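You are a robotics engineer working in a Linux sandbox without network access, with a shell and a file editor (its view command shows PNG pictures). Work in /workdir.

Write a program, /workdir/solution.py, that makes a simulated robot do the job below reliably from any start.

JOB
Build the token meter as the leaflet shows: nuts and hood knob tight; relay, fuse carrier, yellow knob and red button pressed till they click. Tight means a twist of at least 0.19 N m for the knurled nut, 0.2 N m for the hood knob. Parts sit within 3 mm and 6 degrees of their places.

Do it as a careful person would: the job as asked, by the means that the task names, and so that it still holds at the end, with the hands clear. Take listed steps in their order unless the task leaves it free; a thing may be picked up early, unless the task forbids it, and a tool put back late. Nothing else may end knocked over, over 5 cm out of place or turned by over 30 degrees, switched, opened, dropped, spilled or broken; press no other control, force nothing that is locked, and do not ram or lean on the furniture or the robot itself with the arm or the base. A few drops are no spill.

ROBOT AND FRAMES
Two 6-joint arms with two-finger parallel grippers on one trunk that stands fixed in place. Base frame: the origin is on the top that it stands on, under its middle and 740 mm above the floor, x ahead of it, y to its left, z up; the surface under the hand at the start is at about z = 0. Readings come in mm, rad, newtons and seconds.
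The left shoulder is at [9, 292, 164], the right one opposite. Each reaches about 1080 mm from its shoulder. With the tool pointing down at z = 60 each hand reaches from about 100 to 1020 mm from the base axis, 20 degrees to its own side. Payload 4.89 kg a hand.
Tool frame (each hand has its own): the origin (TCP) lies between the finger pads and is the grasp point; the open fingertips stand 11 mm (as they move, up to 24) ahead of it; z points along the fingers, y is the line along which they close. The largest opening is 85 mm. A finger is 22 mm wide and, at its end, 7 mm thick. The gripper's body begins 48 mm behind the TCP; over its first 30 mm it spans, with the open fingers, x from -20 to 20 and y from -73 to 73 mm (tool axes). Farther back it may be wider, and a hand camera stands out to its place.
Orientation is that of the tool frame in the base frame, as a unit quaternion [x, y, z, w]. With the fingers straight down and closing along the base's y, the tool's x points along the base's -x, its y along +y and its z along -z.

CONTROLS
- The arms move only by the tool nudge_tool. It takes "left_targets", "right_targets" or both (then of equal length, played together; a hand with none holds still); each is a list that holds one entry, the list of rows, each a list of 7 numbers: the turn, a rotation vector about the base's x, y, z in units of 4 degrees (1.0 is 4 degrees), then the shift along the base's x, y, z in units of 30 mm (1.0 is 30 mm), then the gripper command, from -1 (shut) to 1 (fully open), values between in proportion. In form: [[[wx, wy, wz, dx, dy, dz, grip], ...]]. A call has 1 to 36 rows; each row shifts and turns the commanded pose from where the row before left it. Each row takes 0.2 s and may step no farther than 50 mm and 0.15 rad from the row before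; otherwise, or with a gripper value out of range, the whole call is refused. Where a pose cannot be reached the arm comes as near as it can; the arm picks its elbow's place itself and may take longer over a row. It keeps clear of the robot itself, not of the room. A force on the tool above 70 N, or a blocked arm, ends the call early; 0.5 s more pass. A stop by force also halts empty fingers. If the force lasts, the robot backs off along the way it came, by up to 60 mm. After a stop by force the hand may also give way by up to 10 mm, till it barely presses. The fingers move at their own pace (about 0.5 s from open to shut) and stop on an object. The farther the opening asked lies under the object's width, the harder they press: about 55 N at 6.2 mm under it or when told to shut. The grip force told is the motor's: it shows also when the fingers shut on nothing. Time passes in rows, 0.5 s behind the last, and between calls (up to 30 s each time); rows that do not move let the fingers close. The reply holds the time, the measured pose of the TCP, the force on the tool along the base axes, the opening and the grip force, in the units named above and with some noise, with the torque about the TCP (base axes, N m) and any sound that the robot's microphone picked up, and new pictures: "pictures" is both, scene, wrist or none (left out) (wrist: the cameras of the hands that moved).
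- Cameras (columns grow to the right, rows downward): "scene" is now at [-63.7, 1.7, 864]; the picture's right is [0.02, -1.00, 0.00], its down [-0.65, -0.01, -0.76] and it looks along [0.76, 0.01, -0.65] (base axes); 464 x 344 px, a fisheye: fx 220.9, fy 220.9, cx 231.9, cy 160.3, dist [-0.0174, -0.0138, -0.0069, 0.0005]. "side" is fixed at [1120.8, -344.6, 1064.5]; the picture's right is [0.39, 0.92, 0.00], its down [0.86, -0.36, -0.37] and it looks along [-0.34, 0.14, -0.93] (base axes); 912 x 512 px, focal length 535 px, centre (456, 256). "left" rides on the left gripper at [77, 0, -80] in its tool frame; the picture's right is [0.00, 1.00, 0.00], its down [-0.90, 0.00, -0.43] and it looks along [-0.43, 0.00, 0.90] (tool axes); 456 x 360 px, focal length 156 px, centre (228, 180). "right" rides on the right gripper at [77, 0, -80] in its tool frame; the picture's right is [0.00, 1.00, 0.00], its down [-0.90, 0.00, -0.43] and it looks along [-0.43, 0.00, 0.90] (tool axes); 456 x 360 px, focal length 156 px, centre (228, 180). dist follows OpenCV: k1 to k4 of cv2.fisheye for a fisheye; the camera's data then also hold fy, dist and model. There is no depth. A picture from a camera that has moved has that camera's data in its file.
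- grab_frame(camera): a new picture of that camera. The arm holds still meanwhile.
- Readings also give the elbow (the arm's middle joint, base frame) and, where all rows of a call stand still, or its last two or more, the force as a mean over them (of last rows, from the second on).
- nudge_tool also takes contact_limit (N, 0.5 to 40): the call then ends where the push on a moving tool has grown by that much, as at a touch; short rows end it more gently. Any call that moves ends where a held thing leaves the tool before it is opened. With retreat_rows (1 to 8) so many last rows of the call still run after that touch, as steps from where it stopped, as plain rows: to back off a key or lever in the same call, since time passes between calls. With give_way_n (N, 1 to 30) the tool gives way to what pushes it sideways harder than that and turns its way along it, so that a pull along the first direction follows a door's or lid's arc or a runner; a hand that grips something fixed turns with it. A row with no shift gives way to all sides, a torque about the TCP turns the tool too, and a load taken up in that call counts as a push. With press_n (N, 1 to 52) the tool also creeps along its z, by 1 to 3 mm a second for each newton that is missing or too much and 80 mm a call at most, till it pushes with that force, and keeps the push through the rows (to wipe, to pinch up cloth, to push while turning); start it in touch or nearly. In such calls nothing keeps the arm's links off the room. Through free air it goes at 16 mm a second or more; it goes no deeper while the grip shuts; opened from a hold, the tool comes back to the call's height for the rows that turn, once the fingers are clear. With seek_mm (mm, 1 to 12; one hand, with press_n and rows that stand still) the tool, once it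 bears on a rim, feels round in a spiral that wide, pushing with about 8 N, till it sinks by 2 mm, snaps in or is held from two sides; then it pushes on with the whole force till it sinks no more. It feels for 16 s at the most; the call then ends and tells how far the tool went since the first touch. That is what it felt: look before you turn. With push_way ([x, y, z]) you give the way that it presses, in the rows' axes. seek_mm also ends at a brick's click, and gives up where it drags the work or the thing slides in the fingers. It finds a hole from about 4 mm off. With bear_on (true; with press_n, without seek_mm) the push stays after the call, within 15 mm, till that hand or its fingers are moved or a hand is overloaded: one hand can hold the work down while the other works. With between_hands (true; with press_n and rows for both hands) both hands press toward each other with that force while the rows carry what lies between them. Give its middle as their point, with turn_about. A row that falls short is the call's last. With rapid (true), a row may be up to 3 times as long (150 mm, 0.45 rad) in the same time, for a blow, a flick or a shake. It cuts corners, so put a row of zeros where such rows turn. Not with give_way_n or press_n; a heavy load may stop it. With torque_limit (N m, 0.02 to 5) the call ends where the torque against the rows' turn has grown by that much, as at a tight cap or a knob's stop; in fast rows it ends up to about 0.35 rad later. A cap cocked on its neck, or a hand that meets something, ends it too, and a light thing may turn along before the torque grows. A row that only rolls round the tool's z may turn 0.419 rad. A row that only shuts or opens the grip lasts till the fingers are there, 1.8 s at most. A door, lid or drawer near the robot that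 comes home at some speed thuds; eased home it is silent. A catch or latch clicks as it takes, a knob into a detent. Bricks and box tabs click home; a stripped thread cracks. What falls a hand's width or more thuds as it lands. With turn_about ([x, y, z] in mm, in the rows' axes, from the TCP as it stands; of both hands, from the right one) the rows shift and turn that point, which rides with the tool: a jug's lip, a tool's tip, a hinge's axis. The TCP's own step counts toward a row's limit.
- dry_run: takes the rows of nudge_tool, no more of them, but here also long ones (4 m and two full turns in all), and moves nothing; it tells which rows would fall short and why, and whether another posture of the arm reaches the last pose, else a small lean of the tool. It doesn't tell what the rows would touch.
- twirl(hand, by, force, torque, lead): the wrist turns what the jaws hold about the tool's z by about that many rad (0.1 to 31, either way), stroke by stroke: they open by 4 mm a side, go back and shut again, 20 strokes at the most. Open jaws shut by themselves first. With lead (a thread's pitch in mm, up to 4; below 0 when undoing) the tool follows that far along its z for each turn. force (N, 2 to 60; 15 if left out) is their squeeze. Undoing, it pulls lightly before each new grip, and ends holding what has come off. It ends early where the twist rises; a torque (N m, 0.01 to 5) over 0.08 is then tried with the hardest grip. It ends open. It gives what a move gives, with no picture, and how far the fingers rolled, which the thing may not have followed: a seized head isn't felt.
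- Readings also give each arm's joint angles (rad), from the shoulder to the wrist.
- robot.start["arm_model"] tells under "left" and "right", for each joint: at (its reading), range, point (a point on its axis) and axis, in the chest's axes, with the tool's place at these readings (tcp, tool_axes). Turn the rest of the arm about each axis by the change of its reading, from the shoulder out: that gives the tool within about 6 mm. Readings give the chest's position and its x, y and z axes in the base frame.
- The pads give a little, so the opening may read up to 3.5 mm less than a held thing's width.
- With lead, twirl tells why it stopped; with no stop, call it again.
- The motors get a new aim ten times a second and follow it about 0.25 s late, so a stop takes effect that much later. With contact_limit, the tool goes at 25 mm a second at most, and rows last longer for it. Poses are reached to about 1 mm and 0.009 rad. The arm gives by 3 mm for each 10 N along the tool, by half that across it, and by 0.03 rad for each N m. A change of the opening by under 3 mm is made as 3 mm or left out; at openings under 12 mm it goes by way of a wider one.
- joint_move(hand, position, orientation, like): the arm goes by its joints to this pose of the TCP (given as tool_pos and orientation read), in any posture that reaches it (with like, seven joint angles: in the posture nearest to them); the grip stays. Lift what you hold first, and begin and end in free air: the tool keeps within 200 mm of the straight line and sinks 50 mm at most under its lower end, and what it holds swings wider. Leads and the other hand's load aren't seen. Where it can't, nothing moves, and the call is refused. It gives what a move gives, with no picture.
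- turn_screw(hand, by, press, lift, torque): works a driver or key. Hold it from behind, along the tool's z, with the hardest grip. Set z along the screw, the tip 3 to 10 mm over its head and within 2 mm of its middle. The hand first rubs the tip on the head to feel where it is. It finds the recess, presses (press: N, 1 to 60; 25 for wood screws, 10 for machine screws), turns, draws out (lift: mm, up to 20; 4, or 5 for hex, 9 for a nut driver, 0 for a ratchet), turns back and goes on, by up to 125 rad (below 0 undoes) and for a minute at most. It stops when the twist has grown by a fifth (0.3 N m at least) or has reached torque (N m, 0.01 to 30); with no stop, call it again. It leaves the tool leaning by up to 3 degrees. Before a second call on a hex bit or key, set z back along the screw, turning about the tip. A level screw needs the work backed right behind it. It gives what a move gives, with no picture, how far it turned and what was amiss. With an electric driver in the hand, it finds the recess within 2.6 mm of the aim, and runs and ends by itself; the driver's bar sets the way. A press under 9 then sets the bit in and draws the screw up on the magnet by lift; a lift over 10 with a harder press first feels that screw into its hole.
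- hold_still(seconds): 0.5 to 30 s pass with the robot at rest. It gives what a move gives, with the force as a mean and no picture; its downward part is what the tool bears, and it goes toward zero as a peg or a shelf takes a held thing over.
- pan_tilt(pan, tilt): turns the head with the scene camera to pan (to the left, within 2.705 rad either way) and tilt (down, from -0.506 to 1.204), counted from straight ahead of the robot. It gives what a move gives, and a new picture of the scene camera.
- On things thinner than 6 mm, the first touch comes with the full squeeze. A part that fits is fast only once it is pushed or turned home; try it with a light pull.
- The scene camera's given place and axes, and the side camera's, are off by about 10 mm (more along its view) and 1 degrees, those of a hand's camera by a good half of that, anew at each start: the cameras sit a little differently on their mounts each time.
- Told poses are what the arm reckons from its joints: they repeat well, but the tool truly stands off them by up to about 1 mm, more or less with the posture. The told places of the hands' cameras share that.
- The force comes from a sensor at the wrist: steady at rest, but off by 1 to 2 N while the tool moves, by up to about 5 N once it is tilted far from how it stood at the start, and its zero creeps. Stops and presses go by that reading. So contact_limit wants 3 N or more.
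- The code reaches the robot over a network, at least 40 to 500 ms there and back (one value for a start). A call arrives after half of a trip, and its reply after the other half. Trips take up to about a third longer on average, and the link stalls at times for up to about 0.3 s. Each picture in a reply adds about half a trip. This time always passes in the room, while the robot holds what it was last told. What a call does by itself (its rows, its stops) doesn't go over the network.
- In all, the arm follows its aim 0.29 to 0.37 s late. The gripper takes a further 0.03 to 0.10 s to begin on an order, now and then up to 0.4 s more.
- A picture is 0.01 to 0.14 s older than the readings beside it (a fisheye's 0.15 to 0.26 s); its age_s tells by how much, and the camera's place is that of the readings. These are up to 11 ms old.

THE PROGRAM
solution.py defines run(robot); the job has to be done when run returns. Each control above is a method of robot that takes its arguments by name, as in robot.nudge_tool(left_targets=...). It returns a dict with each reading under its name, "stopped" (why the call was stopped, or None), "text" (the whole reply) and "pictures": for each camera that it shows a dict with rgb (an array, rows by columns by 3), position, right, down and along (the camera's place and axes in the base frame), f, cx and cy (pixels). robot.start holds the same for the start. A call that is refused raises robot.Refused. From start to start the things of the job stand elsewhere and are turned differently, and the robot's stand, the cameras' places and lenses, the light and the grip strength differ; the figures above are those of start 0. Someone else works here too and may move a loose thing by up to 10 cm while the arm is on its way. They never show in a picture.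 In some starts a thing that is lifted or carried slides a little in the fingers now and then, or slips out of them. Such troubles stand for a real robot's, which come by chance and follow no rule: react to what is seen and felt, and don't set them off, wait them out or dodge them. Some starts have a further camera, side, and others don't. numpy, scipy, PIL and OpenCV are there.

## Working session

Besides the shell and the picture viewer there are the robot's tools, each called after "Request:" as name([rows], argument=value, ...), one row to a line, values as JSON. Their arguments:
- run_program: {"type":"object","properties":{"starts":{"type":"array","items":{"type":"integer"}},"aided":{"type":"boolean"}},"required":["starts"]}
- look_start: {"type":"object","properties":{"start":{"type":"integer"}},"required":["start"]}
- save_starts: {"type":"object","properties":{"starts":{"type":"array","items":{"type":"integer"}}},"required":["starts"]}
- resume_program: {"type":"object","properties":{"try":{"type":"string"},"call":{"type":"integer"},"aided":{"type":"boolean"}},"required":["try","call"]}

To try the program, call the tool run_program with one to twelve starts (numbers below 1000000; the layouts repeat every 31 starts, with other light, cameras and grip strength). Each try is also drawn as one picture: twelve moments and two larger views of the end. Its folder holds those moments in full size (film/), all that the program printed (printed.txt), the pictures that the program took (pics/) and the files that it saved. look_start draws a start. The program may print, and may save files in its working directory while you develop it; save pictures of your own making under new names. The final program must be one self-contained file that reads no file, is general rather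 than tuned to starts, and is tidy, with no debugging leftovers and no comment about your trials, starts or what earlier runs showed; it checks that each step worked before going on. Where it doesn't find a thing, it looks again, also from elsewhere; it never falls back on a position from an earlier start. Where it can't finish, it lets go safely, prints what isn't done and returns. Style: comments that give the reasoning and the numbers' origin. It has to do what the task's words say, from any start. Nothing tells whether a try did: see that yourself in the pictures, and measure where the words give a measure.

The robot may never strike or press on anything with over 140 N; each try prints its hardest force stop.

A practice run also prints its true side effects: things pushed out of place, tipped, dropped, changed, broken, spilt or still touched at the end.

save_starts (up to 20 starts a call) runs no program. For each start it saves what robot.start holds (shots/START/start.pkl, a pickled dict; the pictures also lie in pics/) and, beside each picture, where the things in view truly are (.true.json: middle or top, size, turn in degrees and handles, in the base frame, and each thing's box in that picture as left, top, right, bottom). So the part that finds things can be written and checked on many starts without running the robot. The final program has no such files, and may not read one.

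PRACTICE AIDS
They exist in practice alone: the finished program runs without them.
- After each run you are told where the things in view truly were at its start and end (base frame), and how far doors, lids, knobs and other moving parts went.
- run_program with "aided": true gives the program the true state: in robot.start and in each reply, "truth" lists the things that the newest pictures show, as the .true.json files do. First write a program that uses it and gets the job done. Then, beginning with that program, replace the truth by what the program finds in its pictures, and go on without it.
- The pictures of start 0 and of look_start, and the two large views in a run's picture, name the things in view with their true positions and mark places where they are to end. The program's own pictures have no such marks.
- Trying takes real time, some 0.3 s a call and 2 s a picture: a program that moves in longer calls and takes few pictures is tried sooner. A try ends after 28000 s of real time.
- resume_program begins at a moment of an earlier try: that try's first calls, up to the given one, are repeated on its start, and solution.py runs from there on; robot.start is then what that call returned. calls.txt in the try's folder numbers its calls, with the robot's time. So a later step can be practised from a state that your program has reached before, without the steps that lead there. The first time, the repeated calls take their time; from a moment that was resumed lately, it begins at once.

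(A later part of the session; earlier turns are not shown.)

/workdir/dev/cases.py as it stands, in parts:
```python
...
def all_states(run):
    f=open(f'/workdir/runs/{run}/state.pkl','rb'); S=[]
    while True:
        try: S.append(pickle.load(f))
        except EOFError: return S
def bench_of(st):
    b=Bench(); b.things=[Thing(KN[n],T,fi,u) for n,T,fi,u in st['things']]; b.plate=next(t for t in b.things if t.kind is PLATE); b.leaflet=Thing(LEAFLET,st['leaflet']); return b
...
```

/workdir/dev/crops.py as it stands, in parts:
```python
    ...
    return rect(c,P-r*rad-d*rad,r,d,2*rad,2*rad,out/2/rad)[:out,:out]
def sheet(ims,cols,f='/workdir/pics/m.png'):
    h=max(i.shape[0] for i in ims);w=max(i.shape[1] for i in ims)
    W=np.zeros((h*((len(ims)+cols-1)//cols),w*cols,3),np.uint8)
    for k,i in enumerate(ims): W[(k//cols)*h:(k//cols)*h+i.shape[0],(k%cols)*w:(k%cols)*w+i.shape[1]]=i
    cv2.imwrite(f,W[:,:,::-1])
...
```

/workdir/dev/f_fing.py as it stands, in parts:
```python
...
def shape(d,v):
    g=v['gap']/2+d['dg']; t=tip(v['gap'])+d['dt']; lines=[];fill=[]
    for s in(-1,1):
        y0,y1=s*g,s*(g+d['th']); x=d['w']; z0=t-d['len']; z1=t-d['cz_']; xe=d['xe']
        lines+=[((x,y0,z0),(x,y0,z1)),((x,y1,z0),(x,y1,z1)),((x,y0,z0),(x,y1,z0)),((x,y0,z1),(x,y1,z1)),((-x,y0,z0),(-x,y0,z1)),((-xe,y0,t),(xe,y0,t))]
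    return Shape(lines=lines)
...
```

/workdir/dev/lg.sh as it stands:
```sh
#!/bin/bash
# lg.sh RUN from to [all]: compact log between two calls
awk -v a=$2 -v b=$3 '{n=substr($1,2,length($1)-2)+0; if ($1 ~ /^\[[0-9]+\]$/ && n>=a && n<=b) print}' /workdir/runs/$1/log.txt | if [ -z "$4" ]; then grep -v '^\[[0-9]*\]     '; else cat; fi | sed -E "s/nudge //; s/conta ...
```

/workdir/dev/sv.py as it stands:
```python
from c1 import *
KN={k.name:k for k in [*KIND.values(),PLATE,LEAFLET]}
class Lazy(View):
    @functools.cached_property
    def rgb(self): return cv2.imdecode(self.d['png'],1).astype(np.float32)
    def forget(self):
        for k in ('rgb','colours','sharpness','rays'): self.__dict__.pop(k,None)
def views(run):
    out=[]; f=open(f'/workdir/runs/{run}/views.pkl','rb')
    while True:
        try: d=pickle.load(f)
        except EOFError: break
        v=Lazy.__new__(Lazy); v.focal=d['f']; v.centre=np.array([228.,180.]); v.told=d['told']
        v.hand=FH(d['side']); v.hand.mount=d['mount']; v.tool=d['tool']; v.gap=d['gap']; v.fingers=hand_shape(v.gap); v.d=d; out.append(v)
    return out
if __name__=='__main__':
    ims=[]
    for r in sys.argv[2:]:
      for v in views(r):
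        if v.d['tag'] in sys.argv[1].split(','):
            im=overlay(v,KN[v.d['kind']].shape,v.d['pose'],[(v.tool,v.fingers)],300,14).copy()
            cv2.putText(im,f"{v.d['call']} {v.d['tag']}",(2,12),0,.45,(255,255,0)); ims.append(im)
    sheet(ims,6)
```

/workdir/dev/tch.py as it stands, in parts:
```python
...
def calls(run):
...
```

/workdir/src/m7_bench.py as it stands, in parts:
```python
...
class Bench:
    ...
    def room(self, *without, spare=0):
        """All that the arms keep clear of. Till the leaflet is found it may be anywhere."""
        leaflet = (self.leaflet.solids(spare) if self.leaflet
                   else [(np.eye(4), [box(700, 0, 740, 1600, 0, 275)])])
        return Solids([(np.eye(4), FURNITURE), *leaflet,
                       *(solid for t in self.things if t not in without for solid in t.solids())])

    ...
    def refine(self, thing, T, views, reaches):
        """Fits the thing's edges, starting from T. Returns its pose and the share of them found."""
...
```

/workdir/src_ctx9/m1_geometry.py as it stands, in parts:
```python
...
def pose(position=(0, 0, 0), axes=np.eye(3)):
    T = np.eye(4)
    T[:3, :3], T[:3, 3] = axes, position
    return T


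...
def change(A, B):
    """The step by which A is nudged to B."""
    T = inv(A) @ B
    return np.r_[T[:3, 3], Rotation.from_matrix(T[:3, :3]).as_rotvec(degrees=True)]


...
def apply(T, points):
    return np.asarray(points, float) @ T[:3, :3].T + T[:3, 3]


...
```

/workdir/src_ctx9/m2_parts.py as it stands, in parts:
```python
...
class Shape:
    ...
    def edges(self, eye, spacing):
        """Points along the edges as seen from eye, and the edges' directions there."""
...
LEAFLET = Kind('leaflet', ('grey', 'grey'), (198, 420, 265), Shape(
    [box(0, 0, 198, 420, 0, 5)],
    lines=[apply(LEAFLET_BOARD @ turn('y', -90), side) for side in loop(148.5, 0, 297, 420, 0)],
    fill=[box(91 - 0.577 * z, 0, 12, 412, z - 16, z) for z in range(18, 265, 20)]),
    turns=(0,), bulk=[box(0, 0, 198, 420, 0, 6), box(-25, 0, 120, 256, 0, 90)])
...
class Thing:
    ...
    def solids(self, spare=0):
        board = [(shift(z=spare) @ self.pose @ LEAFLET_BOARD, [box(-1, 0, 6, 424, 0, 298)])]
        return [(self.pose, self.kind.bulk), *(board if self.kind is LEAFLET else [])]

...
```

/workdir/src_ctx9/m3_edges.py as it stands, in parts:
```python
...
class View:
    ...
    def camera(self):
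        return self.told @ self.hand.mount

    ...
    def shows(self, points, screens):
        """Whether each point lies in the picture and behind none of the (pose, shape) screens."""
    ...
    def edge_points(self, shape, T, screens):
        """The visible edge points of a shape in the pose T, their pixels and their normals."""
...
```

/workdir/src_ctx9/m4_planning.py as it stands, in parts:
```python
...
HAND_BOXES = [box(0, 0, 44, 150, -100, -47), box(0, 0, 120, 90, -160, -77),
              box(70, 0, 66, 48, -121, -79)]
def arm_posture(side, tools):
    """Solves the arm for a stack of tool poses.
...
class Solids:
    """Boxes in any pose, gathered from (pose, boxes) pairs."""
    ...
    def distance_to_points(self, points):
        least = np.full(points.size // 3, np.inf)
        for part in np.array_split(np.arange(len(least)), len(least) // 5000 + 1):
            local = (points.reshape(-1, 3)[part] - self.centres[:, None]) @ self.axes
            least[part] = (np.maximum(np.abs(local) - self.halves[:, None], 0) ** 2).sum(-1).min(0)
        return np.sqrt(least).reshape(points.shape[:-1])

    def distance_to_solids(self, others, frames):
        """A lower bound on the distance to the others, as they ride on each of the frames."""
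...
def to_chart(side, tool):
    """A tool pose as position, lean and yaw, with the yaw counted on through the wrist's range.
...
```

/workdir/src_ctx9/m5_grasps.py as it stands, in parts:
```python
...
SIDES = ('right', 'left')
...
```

```bash
cd /workdir && cat > dev/lf.py <<'E'
from cases import *
run=sys.argv[1]; S=all_states(run); b=bench_of(S[0]); b.things=[]; T0=b.leaflet.pose; T=T0
for v in views(run):
    pts=apply(T,LEAFLET.shape.edges(v.camera[:3,3],5)[0]); sh=v.shows(pts,[(v.tool,v.fingers)]).mean()
    if sh>0.35:
        T1,share=b.refine(b.leaflet,T,[v],(20,14,9,5,3,2,1.5))
        print(v.d['call'],v.d['tag'],v.hand.side,round(sh,2),round(share,2),change(T0,T1)[[0,1,5]],flush=True)
    v.forget()
E
cd dev; OMP_NUM_THREADS=1 python3 lf.py 023_start129 | awk '$5>0.25' | head -80
```

```text
13 survey right 0.45 0.75 [-0.24 -3.    0.18]
19 plate right 0.65 0.46 [-2.68  4.27  2.52]
107 close right 0.35 0.4 [-0.69 -3.78 -1.79]
139 plate right 0.65 0.47 [-5.72  8.32  2.11]
147 inspect right 0.45 0.46 [-5.95 -4.85 12.42]
179 close right 0.41 0.59 [ 2.55 10.13 -0.44]
205 high right 0.47 0.64 [ 2.8   9.83 -0.63]
206 close right 0.42 0.41 [ 0.98 -2.07 -1.32]
220 high right 0.41 0.71 [ 6.6  23.38 -1.54]
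221 close right 0.48 0.41 [ 7.02 23.64 -1.47]
223 above right 0.61 0.49 [ 5.86 -5.15 -1.49]
227 gripped right 0.42 0.38 [ 5.1   1.08 -1.06]
233 high right 0.4 0.55 [ 5.5  22.94 -1.42]
264 plate right 0.65 0.4 [-1.65 -2.65  1.5 ]
267 around right 0.41 0.58 [ 5.04 21.29 -0.99]
267 around right 0.5 0.44 [ 4.53 -7.61 -0.96]
267 around right 0.42 0.34 [ 5.46 31.52 -1.13]
272 inspect right 0.53 0.46 [ 4.2  20.79 -0.72]
288 close right 0.37 0.52 [ 5.82 21.93 -1.17]
290 above right 0.55 0.4 [ 5.87 21.17 -1.07]
302 high right 0.4 0.42 [ 4.01 21.57 -0.31]
386 high right 0.49 0.56 [-20.37  -6.95  -4.68]
458 high right 0.45 0.34 [-1.88 -5.4  -2.19]
547 high right 0.49 0.49 [-21.99  -8.77  -4.28]
684 plate right 0.66 0.42 [-1.68 -4.22  2.18]
685 close right 0.41 0.41 [  7.13 -27.03   4.49]
720 plate right 0.65 0.44 [-1.97 -2.82  1.74]
728 inspect right 0.42 0.41 [-6.5   5.9  -0.08]
747 plate right 0.65 0.43 [-1.68 -2.26  1.2 ]
750 around right 0.43 0.44 [-5.46 22.3  -1.85]
755 inspect right 0.53 0.43 [ 0.26 17.97  1.18]
760 inspect right 0.48 0.48 [-4.46 -9.86  3.89]
765 inspect right 0.46 0.28 [-36.32   3.24  -6.58]
778 inspect right 0.48 0.38 [  2.91 -12.01   3.88]
778 inspect right 0.48 0.53 [-10.77  -3.76  -1.64]
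783 inspect right 0.62 0.44 [ -4.   -14.77   2.21]
783 inspect right 0.4 0.46 [-0.28  1.94  1.64]
788 inspect right 0.65 0.35 [ 17.31 -22.07  10.62]
788 inspect right 0.42 0.47 [1.72 4.16 0.72]
795 survey right 0.38 0.74 [ 5.2  22.5  -1.05]
795 around right 0.38 0.74 [ 5.2  22.5  -1.05]
801 inspect right 0.4 0.45 [  6.12 -13.89   6.33]
801 inspect right 0.59 0.49 [ 0.83 15.14  0.02]
806 inspect right 0.85 0.31 [  8.15 -12.5    8.02]
806 inspect right 0.42 0.39 [ 4.59 -5.36 -0.77]
811 inspect right 0.38 0.41 [4.72 5.04 2.57]
811 inspect right 0.69 0.55 [-0.06 19.56 -0.14]
811 inspect right 0.38 0.49 [ 5.21 28.64 -0.86]
816 plate right 0.65 0.42 [-1.67 -5.24  1.78]
819 around right 0.42 0.46 [-5.51 22.43 -1.83]
824 inspect right 0.41 0.47 [-3.99 -9.24  4.18]
824 inspect right 0.55 0.41 [-2.29 20.62  2.31]
829 inspect right 0.48 0.48 [  6.33 -12.14  -3.43]
834 inspect right 0.47 0.34 [-33.65   1.97  -5.52]
841 survey right 0.44 0.72 [ 5.35 21.89 -1.06]
841 around right 0.44 0.72 [ 5.35 21.89 -1.06]
847 inspect right 0.47 0.56 [6.69 8.65 2.18]
847 inspect right 0.59 0.37 [3.41 2.7  2.15]
847 inspect right 0.71 0.52 [ 1.09 22.73  0.54]
852 inspect right 0.57 0.52 [ 5.06 14.63  1.57]
852 inspect right 0.7 0.61 [ 1.97 28.98 -0.84]
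852 inspect right 0.6 0.41 [ 5.77 32.97 -1.16]
857 inspect right 0.83 0.31 [  9.08 -11.63   8.16]
857 inspect right 0.41 0.37 [ 4.73 -5.64 -0.76]
870 inspect right 0.47 0.41 [  3.5  -11.89   4.08]
870 inspect right 0.45 0.54 [-6.11  5.57 -1.26]
875 inspect right 0.58 0.45 [-16.91  -9.16  -1.9 ]
875 inspect right 0.39 0.48 [ 0.92 -1.93  1.87]
880 inspect right 0.64 0.45 [-17.65  -6.46  -2.46]
880 inspect right 0.42 0.48 [ 1.2  -0.12  0.83]
885 plate right 0.64 0.41 [-1.1  -5.62  1.82]
888 around right 0.42 0.46 [-4.88 21.82 -1.9 ]
893 inspect right 0.54 0.44 [-0.6  14.16  0.44]
898 inspect right 0.48 0.45 [ 11.04 -14.55  -1.51]
903 inspect right 0.47 0.41 [-31.75   0.6   -4.25]
910 survey right 0.38 0.72 [ 5.5  22.07 -1.04]
910 around right 0.38 0.72 [ 5.5  22.07 -1.04]
916 inspect right 0.7 0.39 [-1.35 -9.46  2.14]
916 inspect right 0.45 0.65 [ 1.56 27.01 -0.75]
921 inspect right 0.84 0.37 [ -0.25 -11.01   3.75]
```

```bash
cd /workdir && grep "find leaflet" runs/023_start129/log.txt; dev/lg.sh 023_start129 204 221 all | cut -c1-200; for n in $(seq 206 220); do grep -A16 "^\[$n\]" runs/023_start129/text.txt | grep "right_elbow\|right_joint" | tr '\n' ' '; echo; done;  dev/lg.sh 023_start129 19 180 | grep plan | cut -c1-200
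```

```text
[6] find leaflet [np.float64(2.02), np.float64(2.02), np.float64(2.02), np.float64(1.2)] [ 485.31 -273.12    0.1     0.01    0.      4.21]
[204] r 8 {pic} t 645.6 [890.3, -296.6, 102.9] F [-0.2, 1.3, 0.2] gap 85.1 0.0 
[204] part relay [-0.35 0.02 -0.16] 0.79
[204] STEP 3 fuse carrier
[205] r 13 {pic} t 649.0 [663.3, -324.0, 180.7] F [-0.1, 1.6, 0.1] gap 85.1 0.1 
[205] recognise fuse carrier 1.57 [-0. -0.38 3.78 -2.34 -0. 0. ]
[205] plan fuse carrier right 0 24.0 False 10.0 [ 623.13 -320.92 6. -24.92 87.47 24.92] [ 632.5 -357.01 6. 46.72 80.93 -46.72]
[206] r 32 {pic} t 656.7 [600.7, -335.8, 75.7] F [-0.8, 1.8, 0.6] gap 85.1 0.1 
[206] close [ 0.01 -0.88 -0.08 -1.32 -0. 0. ] 0.84
[207] r 2 t 658.1 [600.7, -335.8, 75.6] F [-0.9, 1.3, 0.3] gap 54.3 0.0 
[208] r 4 {pic} t 659.6 [635.1, -315.3, 66.2] F [-1.0, 1.4, -0.4] gap 53.9 0.1 
[208] above [-0.05 0.18 -0.25 0.04 0. -0. ] 0.83
[209] r 1 t 660.8 [635.1, -315.4, 66.2] F [-1.0, 1.5, -0.1] gap 34.1 0.1 
[210] r 1 t 661.8 [635.3, -314.7, 66.0] F [-0.4, 1.2, -0.4] gap 34.1 0.2 
[211] r 1 t 662.7 [635.7, -313.5, 66.0] F [-0.3, 1.5, -0.3] gap 34.1 0.0 
[212] r 20 {'cl': 5} t 667.5 [635.5, -313.2, 25.7] F [-0.2, 1.3, -0.2] gap 34.1 0.0 
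[213] r 2 {pic} t 668.8 [635.6, -313.1, 25.9] F [-0.4, 1.9, -0.5] gap 24.0 64.6 
[214] r 8 {'cl': 8} t 671.2 [635.5, -313.2, 65.6] F [-0.2, 1.4, -0.1] gap 24.0 64.5 
[215] r 36 t 679.2 [639.4, -357.6, 75.2] F [-0.1, 2.3, -0.2] gap 24.0 65.3 
[216] r 16 t 683.1 [640.3, -371.6, 47.3] F [-0.8, 1.4, 0.2] gap 24.0 64.8 
[217] r 16 {'cl': 4} t 686.5 [640.4, -371.6, 25.6] F [-0.6, 1.2, 0.9] gap 24.0 64.2 TOUCH 
[217] set down -0.31
[218] r 2 t 687.8 [640.4, -371.6, 25.6] F [-0.9, 1.7, 0.1] gap 31.7 0.0 
[219] r 14 t 691.3 [640.0, -371.3, 95.4] F [-0.7, 1.8, -0.2] gap 31.7 0.1 
[220] r 22 {pic} t 696.5 [678.5, -357.6, 179.4] F [-0.5, 1.4, -0.2] gap 84.7 0.2 
[220] recognise fuse carrier 1.49 [ 0. 0.6 0.3 0.59 -0. 0. ]
[220] plan fuse carrier right 45 24.0 False 10.0 [ 633.17 -356.97 6. 47.18 80.75 -47.18] [ 670. -310. 0. -0. -0. -90.]
[221] r 21 {pic} t 701.8 [679.3, -439.5, 30.3] F [0.9, 2.1, -0.2] gap 84.7 0.0 
[221] close [-0.03 0.1 0.01 -1.06 0. -0. ] 0.62



right_joint angles: [-0.051, 0.4, 0.0, 1.852, 2.248, 1.571, 2.513] right_elbow: [225.9, -421.9, 555.1] 
right_joint angles: [-0.049, 0.4, 0.0, 1.855, 2.258, 1.574, 2.517] right_elbow: [225.1, -420.9, 556.0] 
right_joint angles: [-0.047, 0.4, 0.0, 1.855, 2.258, 1.574, 2.519] right_elbow: [226.0, -421.1, 554.8] 
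right_joint angles: [-0.047, 0.466, 0.0, 1.887, 2.356, 1.574, 2.519] right_elbow: [250.9, -421.9, 544.0] 

right_joint angles: [-0.047, 0.401, 0.0, 1.85, 2.248, 1.571, 2.517] right_elbow: [226.9, -420.9, 555.0] 
right_joint angles: [-0.127, 0.38, 0.0, 1.855, 2.238, 1.566, -1.08] right_elbow: [217.0, -432.9, 559.1] 

right_joint angles: [-0.15, 0.463, 0.0, 1.892, 2.353, 1.569, -2.243] right_elbow: [248.2, -441.1, 544.0] 

right_joint angles: [-0.15, 0.351, 0.0, 1.833, 2.183, 1.569, -2.243] right_elbow: [206.0, -434.9, 563.1] 

[20] plan transformer right 0 36 True 10.0 [ 875.18 -502.73 -0. -0. -0. 163.08] [ 827.47 -339.18 8. -0. 0. -89.82]
[56] plan timer board right 0 42 True 10.0 [ 692.73 -492.25 -0.02 0. -0. 67.14] [ 745.21 -319.95 16.79 0. 0. 90.12]
[73] plan relay right 10 32.0 False 10.0 [ 947.59 -520.89 9.99 -61.53 73.91 61.53] [ 880. -536. 10. -69.28 69.28 69.28]
[93] plan relay right 38 26.0 False 10.0 [ 881.67 -524.63 10.02 -63.38 72.86 63.38] [ 910. -370. 0. 0. 0. 60.]
[106] plan relay right 0 20 True 10.0 [ 909.39 -369.91 -0. 0. -0. 62.44] [ 826.71 -294.64 8.57 -0. 0. -90.04]
[147] plan relay right 45 26.0 False 10.0 [ 910.3 -368.5 32.05 -156.2 -89.45 0. ] [ 686.14 -528. 10. -23.51 87.75 23.51]
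[163] plan relay right 38 26.0 False 10.0 [ 683.93 -528.45 10. -22.97 87.85 22.97] [ 700. -430. 0. 0. 0. 60.]
[178] plan relay right 0 20 True 10.0 [ 697.06 -430.56 -0. 0. -0. 60.14] [ 826.96 -294.45 8. -0. 0. -90.17]
```

```bash
cd /workdir && sed -n 165,182p src/m2_parts.py; ls runs/023_start129/film; python3 -c "
from PIL import Image
im=Image.open('runs/023_start129/film.png'); print(im.size)"
```

```text
BUTTON = cylinder('red button', 'red', 18)
MINUTES_KNOB = cylinder('yellow knob', 'yellow', 24.4)
KNOBS = (HOOD_KNOB, BUTTON, MINUTES_KNOB)

# The leaflet is an A3 board that leans back by 30 degrees from the front edge of a flat foot.
LEAFLET_BOARD = shift(97, 0, 7) @ turn('y', -30)
LEAFLET = Kind('leaflet', ('grey', 'grey'), (198, 420, 265), Shape(
    [box(0, 0, 198, 420, 0, 5)],
    lines=[apply(LEAFLET_BOARD @ turn('y', -90), side) for side in loop(148.5, 0, 297, 420, 0)],
    fill=[box(91 - 0.577 * z, 0, 12, 412, z - 16, z) for z in range(18, 265, 20)]),
    turns=(0,), bulk=[box(0, 0, 198, 420, 0, 6), box(-25, 0, 120, 256, 0, 90)])

# A charger with four tall handsets stands before the trunk. The boxes are 100 mm wider than it
# is, since the robot does not always stand at the same place along the table.
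FURNITURE = [box(140, -15, 200, 360, 0, 125), box(192, -15, 40, 324, 0, 242),
             box(185, 42, 50, 210, 0, 292)]


00_0s.png
01_101s.png
02_211s.png
03_360s.png
04_603s.png
05_927s.png
06_1416s.png
07_1742s.png
08_2148s.png
09_2652s.png
10_3632s.png
11_4188s.png
(1280, 1000)
```

```bash
cd /workdir && cat > dev/lf2.py <<'E'
from cases import *
run=sys.argv[1]; S=all_states(run); b=bench_of(S[0]); T0=b.leaflet.pose; want=[int(a) for a in sys.argv[2:]]; ims=[]
for v in views(run):
    if v.d['call'] in want:
        want.remove(v.d['call'])
        im=v.rgb.astype(np.uint8).copy()
        P,uv,n=v.edge_points(LEAFLET.shape,T0,[(v.tool,v.fingers)])
        for p in uv[::2]: cv2.circle(im,tuple(p.astype(int).tolist()),1,(255,0,255),-1)
        cv2.putText(im,f"{v.d['call']} {v.d['tag']}",(2,12),0,.45,(255,255,0)); ims.append(im)
while len(ims)%3: ims.append(0*ims[0])
from PIL import Image
Image.fromarray(np.vstack([np.hstack(ims[i:i+3]) for i in range(0,len(ims),3)])).save('/workdir/pics/m.png')
E
cd dev; python3 lf2.py 023_start129 19 56 139 163 178 205 206 220 233
```

```text
(no output)
```

View /workdir/pics/m.png

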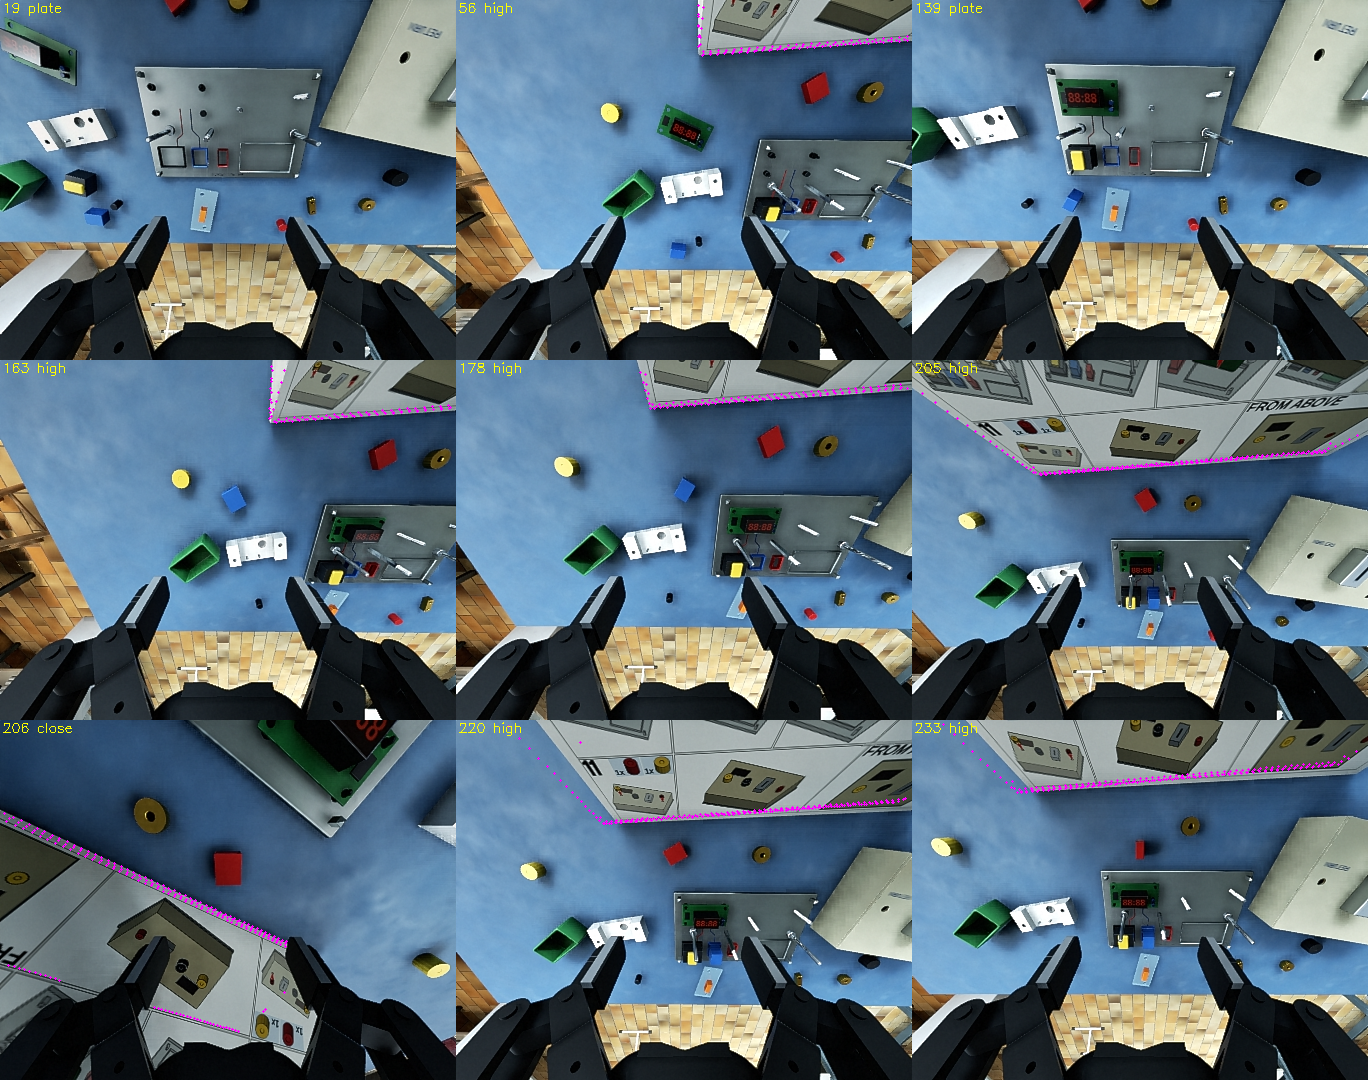

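```bash
cd /workdir && dev/lg.sh 023_start129 160 186 all | cut -c1-150; cat > dev/lf3.py <<'E'
from cases import *
from tch import calls
run=sys.argv[1]; S=all_states(run); b=bench_of(S[0]); room=Solids(b.leaflet.solids()); C=calls(run)
for c in C[int(sys.argv[2])-1:int(sys.argv[3])]:
    T=pose(c['right_tool_pos'],Rotation.from_quat(c['right_orientation']).as_matrix())
    links,_,_=arm_posture('right',T[None]); d=[room.distance_to_points(np.linspace(s,e,20)).min()-r for s,e,r in links]
    hand=[room.distance_to_solids(Solids([(np.eye(4),[bx])]),T[None])[0] for bx in HAND_BOXES]
    print(c['n'],T[:3,3].round(),to_chart('right',T)[3:].round(),np.round(d),np.round(hand))
E
cd dev; python3 lf3.py 023_start129 176 222
```

```text
[160] r 16 {'cl': 4} t 541.1 [686.0, -528.4, 24.8] F [2.9, 0.0, 4.2] gap 26.0 64.2 TOUCH 
[160] set down 0.25
[161] r 2 t 542.5 [686.0, -528.4, 24.8] F [2.7, 0.4, 3.7] gap 33.7 0.1 
[162] r 15 t 546.3 [685.9, -528.2, 94.8] F [3.2, -0.2, 3.0] gap 33.7 0.1 
[163] r 12 {pic} t 549.4 [727.6, -530.5, 180.3] F [-0.2, 1.5, -0.3] gap 85.1 0.1 
[163] recognise relay 1.54 [ 0. 0.72 -2.14 0.69 -0. -0. ]
[163] plan relay right 38 26.0 False 10.0 [ 683.93 -528.45 10. -22.97 87.85 22.97] [ 700. -430. 0. 0. 0. 60.]
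[164] r 28 {pic} t 556.1 [688.5, -525.4, 105.0] F [-2.5, 2.8, -3.6] gap 85.1 0.1 
[164] close [ 0.06 -0.47 -0.45 -0.54 0. 0. ] 0.84
[165] r 2 t 557.5 [688.5, -525.4, 105.0] F [-2.4, 2.7, -3.7] gap 56.3 0.0 
[166] r 4 {pic} t 559.1 [706.0, -515.7, 65.1] F [-2.4, 2.8, -3.9] gap 56.3 0.0 
[166] above [ 0.02 0.05 -0.08 -0.03 -0. 0. ] 0.87
[167] r 1 t 560.3 [706.0, -515.7, 65.1] F [-2.8, 2.8, -3.9] gap 36.3 0.0 
[168] r 1 t 561.3 [709.0, -514.6, 65.4] F [-2.8, 2.8, -3.8] gap 36.3 0.1 
[169] r 1 t 562.2 [709.0, -514.6, 65.3] F [-2.7, 2.4, -3.8] gap 36.3 0.1 
[170] r 1 t 563.2 [709.8, -514.1, 65.8] F [-3.0, 2.4, -3.8] gap 36.3 0.0 
[171] r 21 {'cl': 5} t 568.1 [709.8, -514.3, 25.5] F [-2.4, 2.9, -3.9] gap 36.3 0.0 
[172] r 2 {pic} t 569.5 [709.8, -514.3, 25.6] F [-2.6, 2.9, -3.3] gap 26.0 64.6 
[173] r 8 {'cl': 8} t 571.9 [709.8, -514.1, 65.4] F [-2.7, 2.8, -4.1] gap 26.0 64.3 
[174] r 23 t 577.3 [689.1, -445.7, 52.0] F [3.3, 0.3, 3.2] gap 26.0 64.7 
[175] r 17 {'cl': 4} t 580.6 [689.2, -445.5, 31.5] F [3.5, 0.4, 4.0] gap 26.0 64.5 TOUCH 
[175] set down 1.53
[176] r 2 t 582.4 [689.2, -445.5, 31.4] F [3.6, 0.3, 2.8] gap 33.7 0.0 
[177] r 13 t 585.7 [689.3, -445.2, 94.8] F [3.3, -0.2, 2.9] gap 33.7 0.1 
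[178] r 24 {pic} t 591.3 [741.6, -432.0, 181.1] F [-0.4, 1.3, -0.5] gap 85.1 0.0 
[178] recognise relay 1.62 [-1.96 2.27 -0. -0. -0. 0.14]
[178] plan relay right 0 20 True 10.0 [ 697.06 -430.56 -0. 0. -0. 60.14] [ 826.96 -294.45 8. -0. 0. -90.17]
[179] r 32 {pic} t 598.6 [637.7, -400.6, 93.1] F [-0.2, 0.9, 0.3] gap 85.1 0.1 
[179] close [-0.3 -0.41 0.02 -0. 0. -0.17] 0.76
[180] r 2 t 600.0 [637.7, -400.6, 93.1] F [-0.5, 0.7, 0.1] gap 50.4 0.2 
[181] r 10 {pic} t 602.7 [694.7, -433.3, 83.1] F [-0.2, 1.6, 0.0] gap 50.4 0.0 
[181] above [ 0.09 -0.03 -0.01 0. -0. 0.45] 0.81
[182] r 1 t 604.4 [694.7, -433.3, 83.1] F [0.0, 1.2, 0.4] gap 30.4 0.1 
[183] r 1 t 605.4 [696.8, -431.2, 83.5] F [-0.7, 1.0, 0.4] gap 30.4 0.1 
[184] r 1 t 606.3 [696.8, -431.3, 83.5] F [-0.6, 1.3, 0.2] gap 30.4 0.0 
[185] r 1 t 607.2 [697.8, -430.8, 83.5] F [-0.7, 1.5, 0.1] gap 30.4 0.0 
[186] r 21 {'cl': 5} t 612.2 [697.8, -431.0, 43.9] F [-0.2, 1.2, 0.3] gap 30.4 0.0 
176 [ 689. -446.   31.] [  45.  -26. -120.] [158. 195. 148. 108.  23.  14.  57.] [15. 17. 91.]
177 [ 689. -445.   95.] [  45.  -26. -120.] [182. 236. 182. 116.  33.  20.  83.] [ 47.  37. 122.]
178 [ 742. -432.  181.] [ 0. -0.  0.] [205. 241. 195. 158. 182. 191. 234.] [212. 196. 161.]
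179 [ 638. -401.   93.] [  0.  -0. 150.] [235. 285. 234.  51.  45.  57. 102.] [ 52.  54. 135.]
180 [ 638. -401.   93.] [  0.  -0. 150.] [235. 285. 234.  51.  45.  57. 102.] [ 52.  54. 135.]
181 [ 695. -433.   83.] [  0.  -0. 150.] [204. 240. 193.  76.  87.  99. 145.] [ 94.  96. 177.]
182 [ 695. -433.   83.] [  0.  -0. 150.] [204. 240. 193.  76.  87.  99. 145.] [ 94.  96. 177.]
183 [ 697. -431.   84.] [  0.  -0. 150.] [203. 239. 193.  77.  89. 101. 147.] [ 96.  98. 179.]
184 [ 697. -431.   84.] [  0.  -0. 151.] [203. 239. 193.  77.  89. 101. 147.] [ 97.  98. 180.]
185 [ 698. -431.   84.] [ -0.   0. 150.] [203. 238. 192.  77.  91. 102. 148.] [ 98. 100. 181.]
186 [ 698. -431.   44.] [ -0.   0. 150.] [190. 219. 175.  52.  71.  82. 128.] [ 78.  80. 161.]
187 [ 698. -431.   44.] [ -0.   0. 150.] [190. 219. 175.  52.  72.  82. 128.] [ 78.  80. 161.]
188 [ 698. -431.   84.] [ -0.   0. 150.] [203. 239. 192.  77.  91. 102. 148.] [ 97.  99. 180.]
189 [ 825. -296.   73.] [-0. -0.  0.] [134. 135. 112. 107. 213. 210. 261.] [239. 223. 188.]
190 [ 825. -296.   74.] [-0. -0.  0.] [134. 135. 112. 107. 214. 211. 261.] [239. 223. 188.]
191 [ 825. -296.   65.] [-0. -0.  0.] [132. 132. 110. 104. 209. 206. 257.] [235. 219. 184.]
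192 [ 827. -295.   64.] [-0.  0. -0.] [130. 130. 108. 103. 211. 208. 258.] [235. 220. 185.]
193 [ 827. -294.   65.] [-0.  0. -0.] [130. 129. 108. 103. 212. 208. 259.] [236. 220. 186.]
194 [ 826. -295.   60.] [-0.  0. -0.] [129. 128. 107. 101. 208. 205. 255.] [233. 217. 182.]
195 [ 826. -295.   60.] [-0.  0. -0.] [129. 128. 107. 101. 208. 205. 255.] [233. 217. 182.]
196 [ 826. -295.   59.] [-0.  0. -0.] [129. 128. 107. 100. 207. 204. 255.] [232. 216. 181.]
197 [ 826. -295.   58.] [-0.  0. -0.] [128. 128. 106. 100. 207. 204. 254.] [231. 216. 181.]
198 [ 826. -295.   57.] [-0.  0. -0.] [128. 128. 106. 100. 207. 204. 254.] [231. 216. 181.]
199 [ 826. -295.   55.] [-0.  0. -0.] [127. 126. 105.  99. 206. 203. 253.] [230. 215. 180.]
200 [ 826. -295.   52.] [-0.  0. -0.] [126. 126. 104.  97. 204. 201. 251.] [228. 213. 178.]
201 [ 826. -295.   52.] [-0.  0. -0.] [126. 125. 104.  97. 204. 201. 251.] [229. 213. 178.]
202 [ 826. -295.   52.] [-0.  0. -0.] [126. 125. 104.  97. 204. 201. 251.] [228. 213. 178.]
203 [ 827. -295.   94.] [-0.  0. -0.] [139. 140. 117. 116. 226. 222. 273.] [250. 234. 200.]
204 [ 890. -297.  103.] [ 0. -0. -0.] [ 82.  76.  60.  95. 284. 281. 332.] [309. 294. 259.]
205 [ 663. -324.  181.] [ 0. -0. -0.] [257. 305. 255. 141. 138. 140. 173.] [150. 135. 100.]
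206 [ 601. -336.   76.] [  -0.    0. -148.] [254. 304. 253.  23.  16.  21.  66.] [ 21.  19. 102.]
207 [ 601. -336.   76.] [  -0.    0. -148.] [254. 304. 253.  23.  16.  21.  66.] [ 21.  19. 102.]
208 [ 635. -315.   66.] [   0.    0. -147.] [240. 276. 230.  41.  42.  44.  93.] [ 46.  45. 128.]
209 [ 635. -315.   66.] [   0.    0. -147.] [240. 276. 230.  41.  42.  44.  93.] [ 46.  45. 128.]
210 [ 635. -315.   66.] [  -0.   -0. -147.] [240. 277. 231.  40.  41.  42.  92.] [ 46.  44. 128.]
211 [ 636. -314.   66.] [  -0.   -0. -147.] [240. 277. 231.  40.  40.  42.  92.] [ 46.  44. 128.]
212 [ 636. -313.   26.] [  -0.   -0. -147.] [224. 253. 210.  15.  21.  22.  72.] [ 26.  24. 108.]
213 [ 636. -313.   26.] [   0.    0. -147.] [224. 252. 210.  17.  23.  24.  73.] [ 27.  25. 109.]
214 [ 636. -313.   66.] [   0.    0. -147.] [240. 276. 230.  41.  42.  44.  93.] [ 46.  45. 128.]
215 [ 639. -358.   75.] [ 0. -0. 55.] [236. 278. 229.  42.  38.  48.  97.] [37. 51. 42.]
216 [ 640. -372.   47.] [  0.   0. 120.] [223. 261. 214.  22.  23.  36.  84.] [18. 43. 96.]
217 [ 640. -372.   26.] [  0.   0. 120.] [215. 248. 203.   9.  12.  25.  73.] [ 8. 32. 86.]
218 [ 640. -372.   26.] [  0.   0. 120.] [215. 248. 203.   9.  12.  25.  73.] [ 8. 32. 86.]
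219 [ 640. -371.   95.] [  0.   0. 120.] [240. 287. 236.  56.  50.  61. 108.] [ 42.  66. 120.]
220 [ 678. -358.  179.] [-0.  0.  0.] [245. 292. 242. 143. 143. 149. 184.] [162. 146. 111.]
221 [ 679. -440.   30.] [ 39.  22. -61.] [117. 132.  96. 112. 171. 165. 130.] [ 51.  89. 116.]
222 [ 679. -440.   30.] [ 39.  22. -61.] [117. 132.  96. 112. 171. 165. 130.] [ 51.  89. 116.]
```

```bash
cd /workdir && cat > dev/lf4.py <<'E'
from cases import *
from tch import calls
for run in sys.argv[1:]:
    run=run.split('/')[-1]
    try: S=all_states(run); b=bench_of(S[0])
    except Exception as e: continue
    room=Solids(b.leaflet.solids()[1:]); C=calls(run); D=[]
    for side in SIDES:
        T=np.array([pose(c[side+'_tool_pos'],Rotation.from_quat(c[side+'_orientation']).as_matrix()) for c in C[6:]])
        links,_,_=arm_posture(side,T); d=[room.distance_to_points(np.linspace(s,e,20)).min(0)-r for s,e,r in links]
        hand=[room.distance_to_solids(Solids([(np.eye(4),[bx])]),T) for bx in HAND_BOXES]
        D.append(np.array(d+hand))
    D=np.minimum(*D)
    print(run[-3:],' '.join(f'{D[k].min():4.0f}@{D[k].argmin()+7:<4d}' for k in range(len(D))),b.leaflet.pose[:2,3].round())
E
cd dev; python3 lf4.py ../runs/02[0-3]_*
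```

```text
103   35@66     16@370    13@66     26@163    34@159    22@159    66@159    10@111    15@231    46@345  [ 522. -208.]
104   34@27     12@27     12@27      9@180    18@232    10@232    74@256    22@256    34@243    23@58   [ 568. -222.]
105   28@317    14@221     6@317    31@238    28@238    22@238    94@387    39@270    51@454    20@387  [ 486. -222.]
106   30@391    10@391     8@391    10@688    27@141    21@144    72@381    16@381    24@381     9@381  [ 515. -177.]
107   27@194    20@285     5@194    34@295    32@295    18@295    61@326     8@451     9@325    14@377  [ 478. -253.]
108   35@175    23@163    13@175    38@837    40@837    28@837    72@27     13@837    13@29      9@251  [ 516. -198.]
110   42@106    33@357    20@106    30@69     12@69      7@69     76@388    12@388    48@375    18@375  [ 482. -242.]
111   30@184    20@338     8@184    10@575     3@1024    2@1025   50@1025   13@645    31@645    20@999  [ 490. -262.]
112   27@65     22@685     5@65     29@316    13@316    15@316    62@316     7@316    28@316    35@316  [ 471. -241.]
113   26@553     6@553     4@553    10@553     3@336     3@336    36@334    11@230     8@240    30@591  [ 522. -171.]
114   25@400     8@859     3@400    32@242    29@519    18@242    71@519    12@313    37@519    28@515  [ 486. -269.]
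115   26@845    12@845     4@845    30@190    22@190    10@724    69@571    10@724    21@578    26@1036 [ 474. -231.]
116   26@744    23@49      4@744    21@96     10@96      9@96     68@125    16@125    34@125    63@696  [ 461. -267.]
117   50@22     25@22     28@22     39@134    31@108    20@112    66@104    26@108    42@108    48@112  [ 509. -254.]
118   30@27      4@118     7@27     19@105    23@105    11@105    61@159     9@159    27@159    34@173  [ 499. -218.]
120   28@52     11@446     5@52     13@279    17@207     8@279    67@106     7@106    33@106    28@323  [ 495. -261.]
121   34@27      9@288    11@27     22@114    21@114    11@114    60@114     8@114    24@148    21@184  [ 505. -241.]
122   35@492    16@269    13@492    38@67     18@62     10@62     56@62     25@67     15@59     17@562  [ 483. -244.]
123   22@1076    2@751     0@1076   10@301    22@336     9@336    61@514    13@1112   28@336    32@1112 [ 492. -304.]
124   30@161     3@310     8@161    28@310    32@664    22@664    59@664     7@586    21@664    12@414  [ 483. -231.]
125   30@244     8@169     8@244    40@169    29@81     17@81     74@194    21@194    25@194     6@194  [ 481. -291.]
126   33@255    23@125    11@255    49@221    20@153     5@153    90@434    32@434    42@434    30@434  [ 471. -224.]
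127   28@176    17@266     6@176    12@121    24@121    25@271    69@194    14@194    35@194    23@560  [ 498. -279.]
128   26@387     7@387     4@387    24@397    24@327    16@327    76@397    13@397    36@268    22@327  [ 486. -243.]
129   26@355    12@387     4@355     9@217    10@1061   11@1098   57@176     8@217    17@174    15@467  [ 485. -273.]
130   25@767     6@542     3@767    15@845    17@563    13@821    64@1127   10@1127   23@934     7@934  [ 499. -236.]
131   23@327     7@327     1@327    25@217    11@218     8@218    58@159     5@159    24@159    25@159  [ 470. -276.]
```

```bash
cd /workdir && cat > dev/lf5.py <<'E'
from cases import *
for run in sys.argv[1:]:
    run=run.split('/')[-1]; S=all_states(run); b=bench_of(S[0]); b.things=[]; T0=b.leaflet.pose; out=[]
    for v in views(run):
        if v.d['tag'] in ('high','survey','around'):
            pts=apply(T0,LEAFLET.shape.edges(v.camera[:3,3],5)[0]); sh=v.shows(pts,[(v.tool,v.fingers)]).mean()
            if sh>0.2:
                T1,share=b.refine(b.leaflet,T0,[v],(20,14,9,5,3,2,1.5))
                if share>0.6: out.append(f"{v.d['call']}:"+','.join(f'{x:.0f}' for x in change(T0,T1)[[0,1,5]]))
        v.forget()
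    print(run[-3:],' '.join(out[:2]+['..']+out[2:][-5:]),flush=True)
E
cd dev; export OMP_NUM_THREADS=1; python3 lf5.py ../runs/02[0-3]_*
```

```text
103 13:-1,-2,-0 13:0,1,0 .. 166:0,-1,0 407:-19,3,-2 415:-17,2,-2 433:-18,4,-2 439:-18,4,-2
104 13:-2,0,0 13:0,-2,-0 .. 21:1,-0,-0 51:0,10,-0 245:0,0,-0 567:-0,1,-0
105 13:-1,-3,0 13:-0,0,0 .. 13:2,-0,1 263:-0,-2,1 381:3,-0,1 449:3,-1,1 594:2,-2,0
106 13:-3,-1,0 21:-3,-1,0 .. 374:-1,11,-1 447:-4,2,-1 743:-2,1,-0 766:-16,0,-0 931:-2,1,-0
107 13:-1,5,0 13:1,-0,0 .. 217:3,0,0 329:2,-1,0 370:1,-0,0 455:1,-0,0 799:0,-1,0
108 13:-1,-1,-0 13:1,1,0 .. 875:-3,-0,0 887:-3,1,0 893:-4,0,0 917:-3,-0,0 935:-3,0,0
110 13:-0,1,-0 13:-2,-0,0 .. 13:0,2,-0 374:1,1,-0 374:0,1,-1 374:1,0,-0 444:2,-1,0
111 13:0,9,0 13:2,-0,-0 .. 1646:0,8,-0 1646:2,-2,-0 1646:0,8,-0 1646:2,-2,-0 1653:0,-2,-0
112 13:-1,-1,0 13:-2,-1,0 .. 586:-0,-1,-0 586:-5,1,-1 586:-0,-2,-0 586:-0,-1,-0 586:-5,1,-1
113 13:-1,9,-0 13:0,1,0 .. 414:-1,-1,0 595:-0,-2,0 979:-0,-1,0 1016:3,0,0 1156:0,-2,1
114 13:-1,2,-0 13:-1,1,-0 .. 986:-2,-1,0 986:1,-0,-0 986:-1,1,0 986:-2,-1,0 986:1,-0,-0
115 13:-0,3,0 13:-3,-1,0 .. 1054:3,-0,0 1115:3,1,0 1115:2,-0,0 1115:3,1,0 1115:2,-0,0
116 13:-2,-1,-0 65:-14,0,-0 .. 654:2,11,-1 677:2,11,-1 700:2,11,-1 700:2,11,-1 723:2,11,-1
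117 13:-2,5,-0 13:-1,-0,0 .. 107:2,1,-0 107:2,2,-0 142:-1,3,-0 143:-1,3,-0 146:-1,3,-0
118 13:-1,1,-0 13:-0,0,0 .. 13:-2,-2,0
120 13:-1,-0,0 13:-3,-2,0 .. 166:0,-1,-1 273:-0,-1,-0 286:-0,-2,-0 311:0,-1,-1 342:2,1,-1
121 13:-1,2,0 13:-6,-1,-0 .. 146:-2,-2,0 162:-2,-1,0 176:-2,2,0 528:-1,-0,0 675:-1,-0,0
122 13:-1,2,0 13:-2,-1,0 .. 13:-1,-3,-0 69:3,10,-0 276:-16,4,-2 509:2,1,-0 554:1,1,-1
123 13:-1,2,-0 13:1,-0,0 .. 842:1,8,1 842:-1,0,0 842:1,8,1 842:-1,0,0 1106:1,0,0
124 13:-2,3,-0 13:-0,0,-0 .. 408:0,1,0 590:0,1,0 608:1,0,0 662:1,-0,0 768:0,-0,0
125 13:-1,1,0 13:-4,-0,0 .. 13:-1,-0,-1 48:-1,1,-0 185:1,2,-0 271:-0,1,-0
126 13:-1,2,-0 13:1,1,-0 .. 426:-1,1,0
127 13:-1,1,0 13:-1,-1,0 .. 110:-2,10,0 129:-1,-2,-0 197:-1,1,-0 296:-0,0,-0 332:0,-1,-0
128 13:-0,2,0 13:-1,-0,0 .. 270:2,0,-0
129 13:-0,-3,0 13:-2,-1,0 .. 1119:8,22,-2 1142:5,21,-2 1142:5,23,-2 1142:5,21,-2 1142:5,23,-2
130 13:-1,3,-0 13:1,-0,-0 .. 875:-3,4,-0 897:-7,-1,-0 897:-5,1,0 1136:-3,-2,-0 1207:-1,-2,-0
131 13:-2,3,-0 13:1,1,-0 .. 84:1,-0,0 161:1,3,0 258:3,2,0 369:1,1,0
```

```bash
cd /workdir && cat dev/mkstate.py; cat dev/hooks2.py | head -30
```

```text
import pickle,sys,numpy as np
f=open(f'/workdir/runs/{sys.argv[1]}/state.pkl','rb')
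def plain(x):
    if isinstance(x,np.ndarray): return x.tolist()
    if isinstance(x,np.generic): return x.item()
    if isinstance(x,dict): return {k:plain(v) for k,v in x.items()}
    if isinstance(x,(list,tuple)): return [plain(v) for v in x]
    return x
while True:
    st=pickle.load(f)
    if st['k']==int(sys.argv[2]) and st.get('what','step')=='step': break
st.pop('truth',0)
open('/workdir/dev/state.py','w').write('STATE='+repr(plain(st))+'\n'); print('call',st['calls'])
def dump(job):
    b=job.bench
    st=dict(k=len(STEPS)-len(job.to_do),calls=CALLS[0],things=[(t.kind.name,t.pose,t.fitted,t.tumbled) for t in b.things],leaflet=b.leaflet.pose,hands={s:(h.mount,h.aim,h.opening) for s,h in job.hands.items()})
    with open('state.pkl','ab') as f: pickle.dump(st,f)
KINDS_BY_NAME={k.name:k for k in [*(s.kind for s in STEPS),PLATE,LEAFLET]}
def restore(job):
    st=STATE; b=job.bench; b.things=[Thing(KINDS_BY_NAME[n],np.array(T),f,u) for n,T,f,u in st['things']]; b.plate=next(t for t in b.things if t.kind is PLATE); b.leaflet=Thing(LEAFLET,np.array(st['leaflet']))
    for s,(m,a,o) in st['hands'].items(): h=job.hands[s]; h.mount,h.opening,h.aim=np.array(m),o,np.array(a)
    CALLS[0]=st['calls']; job.to_do=job.to_do[st['k']:]
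```

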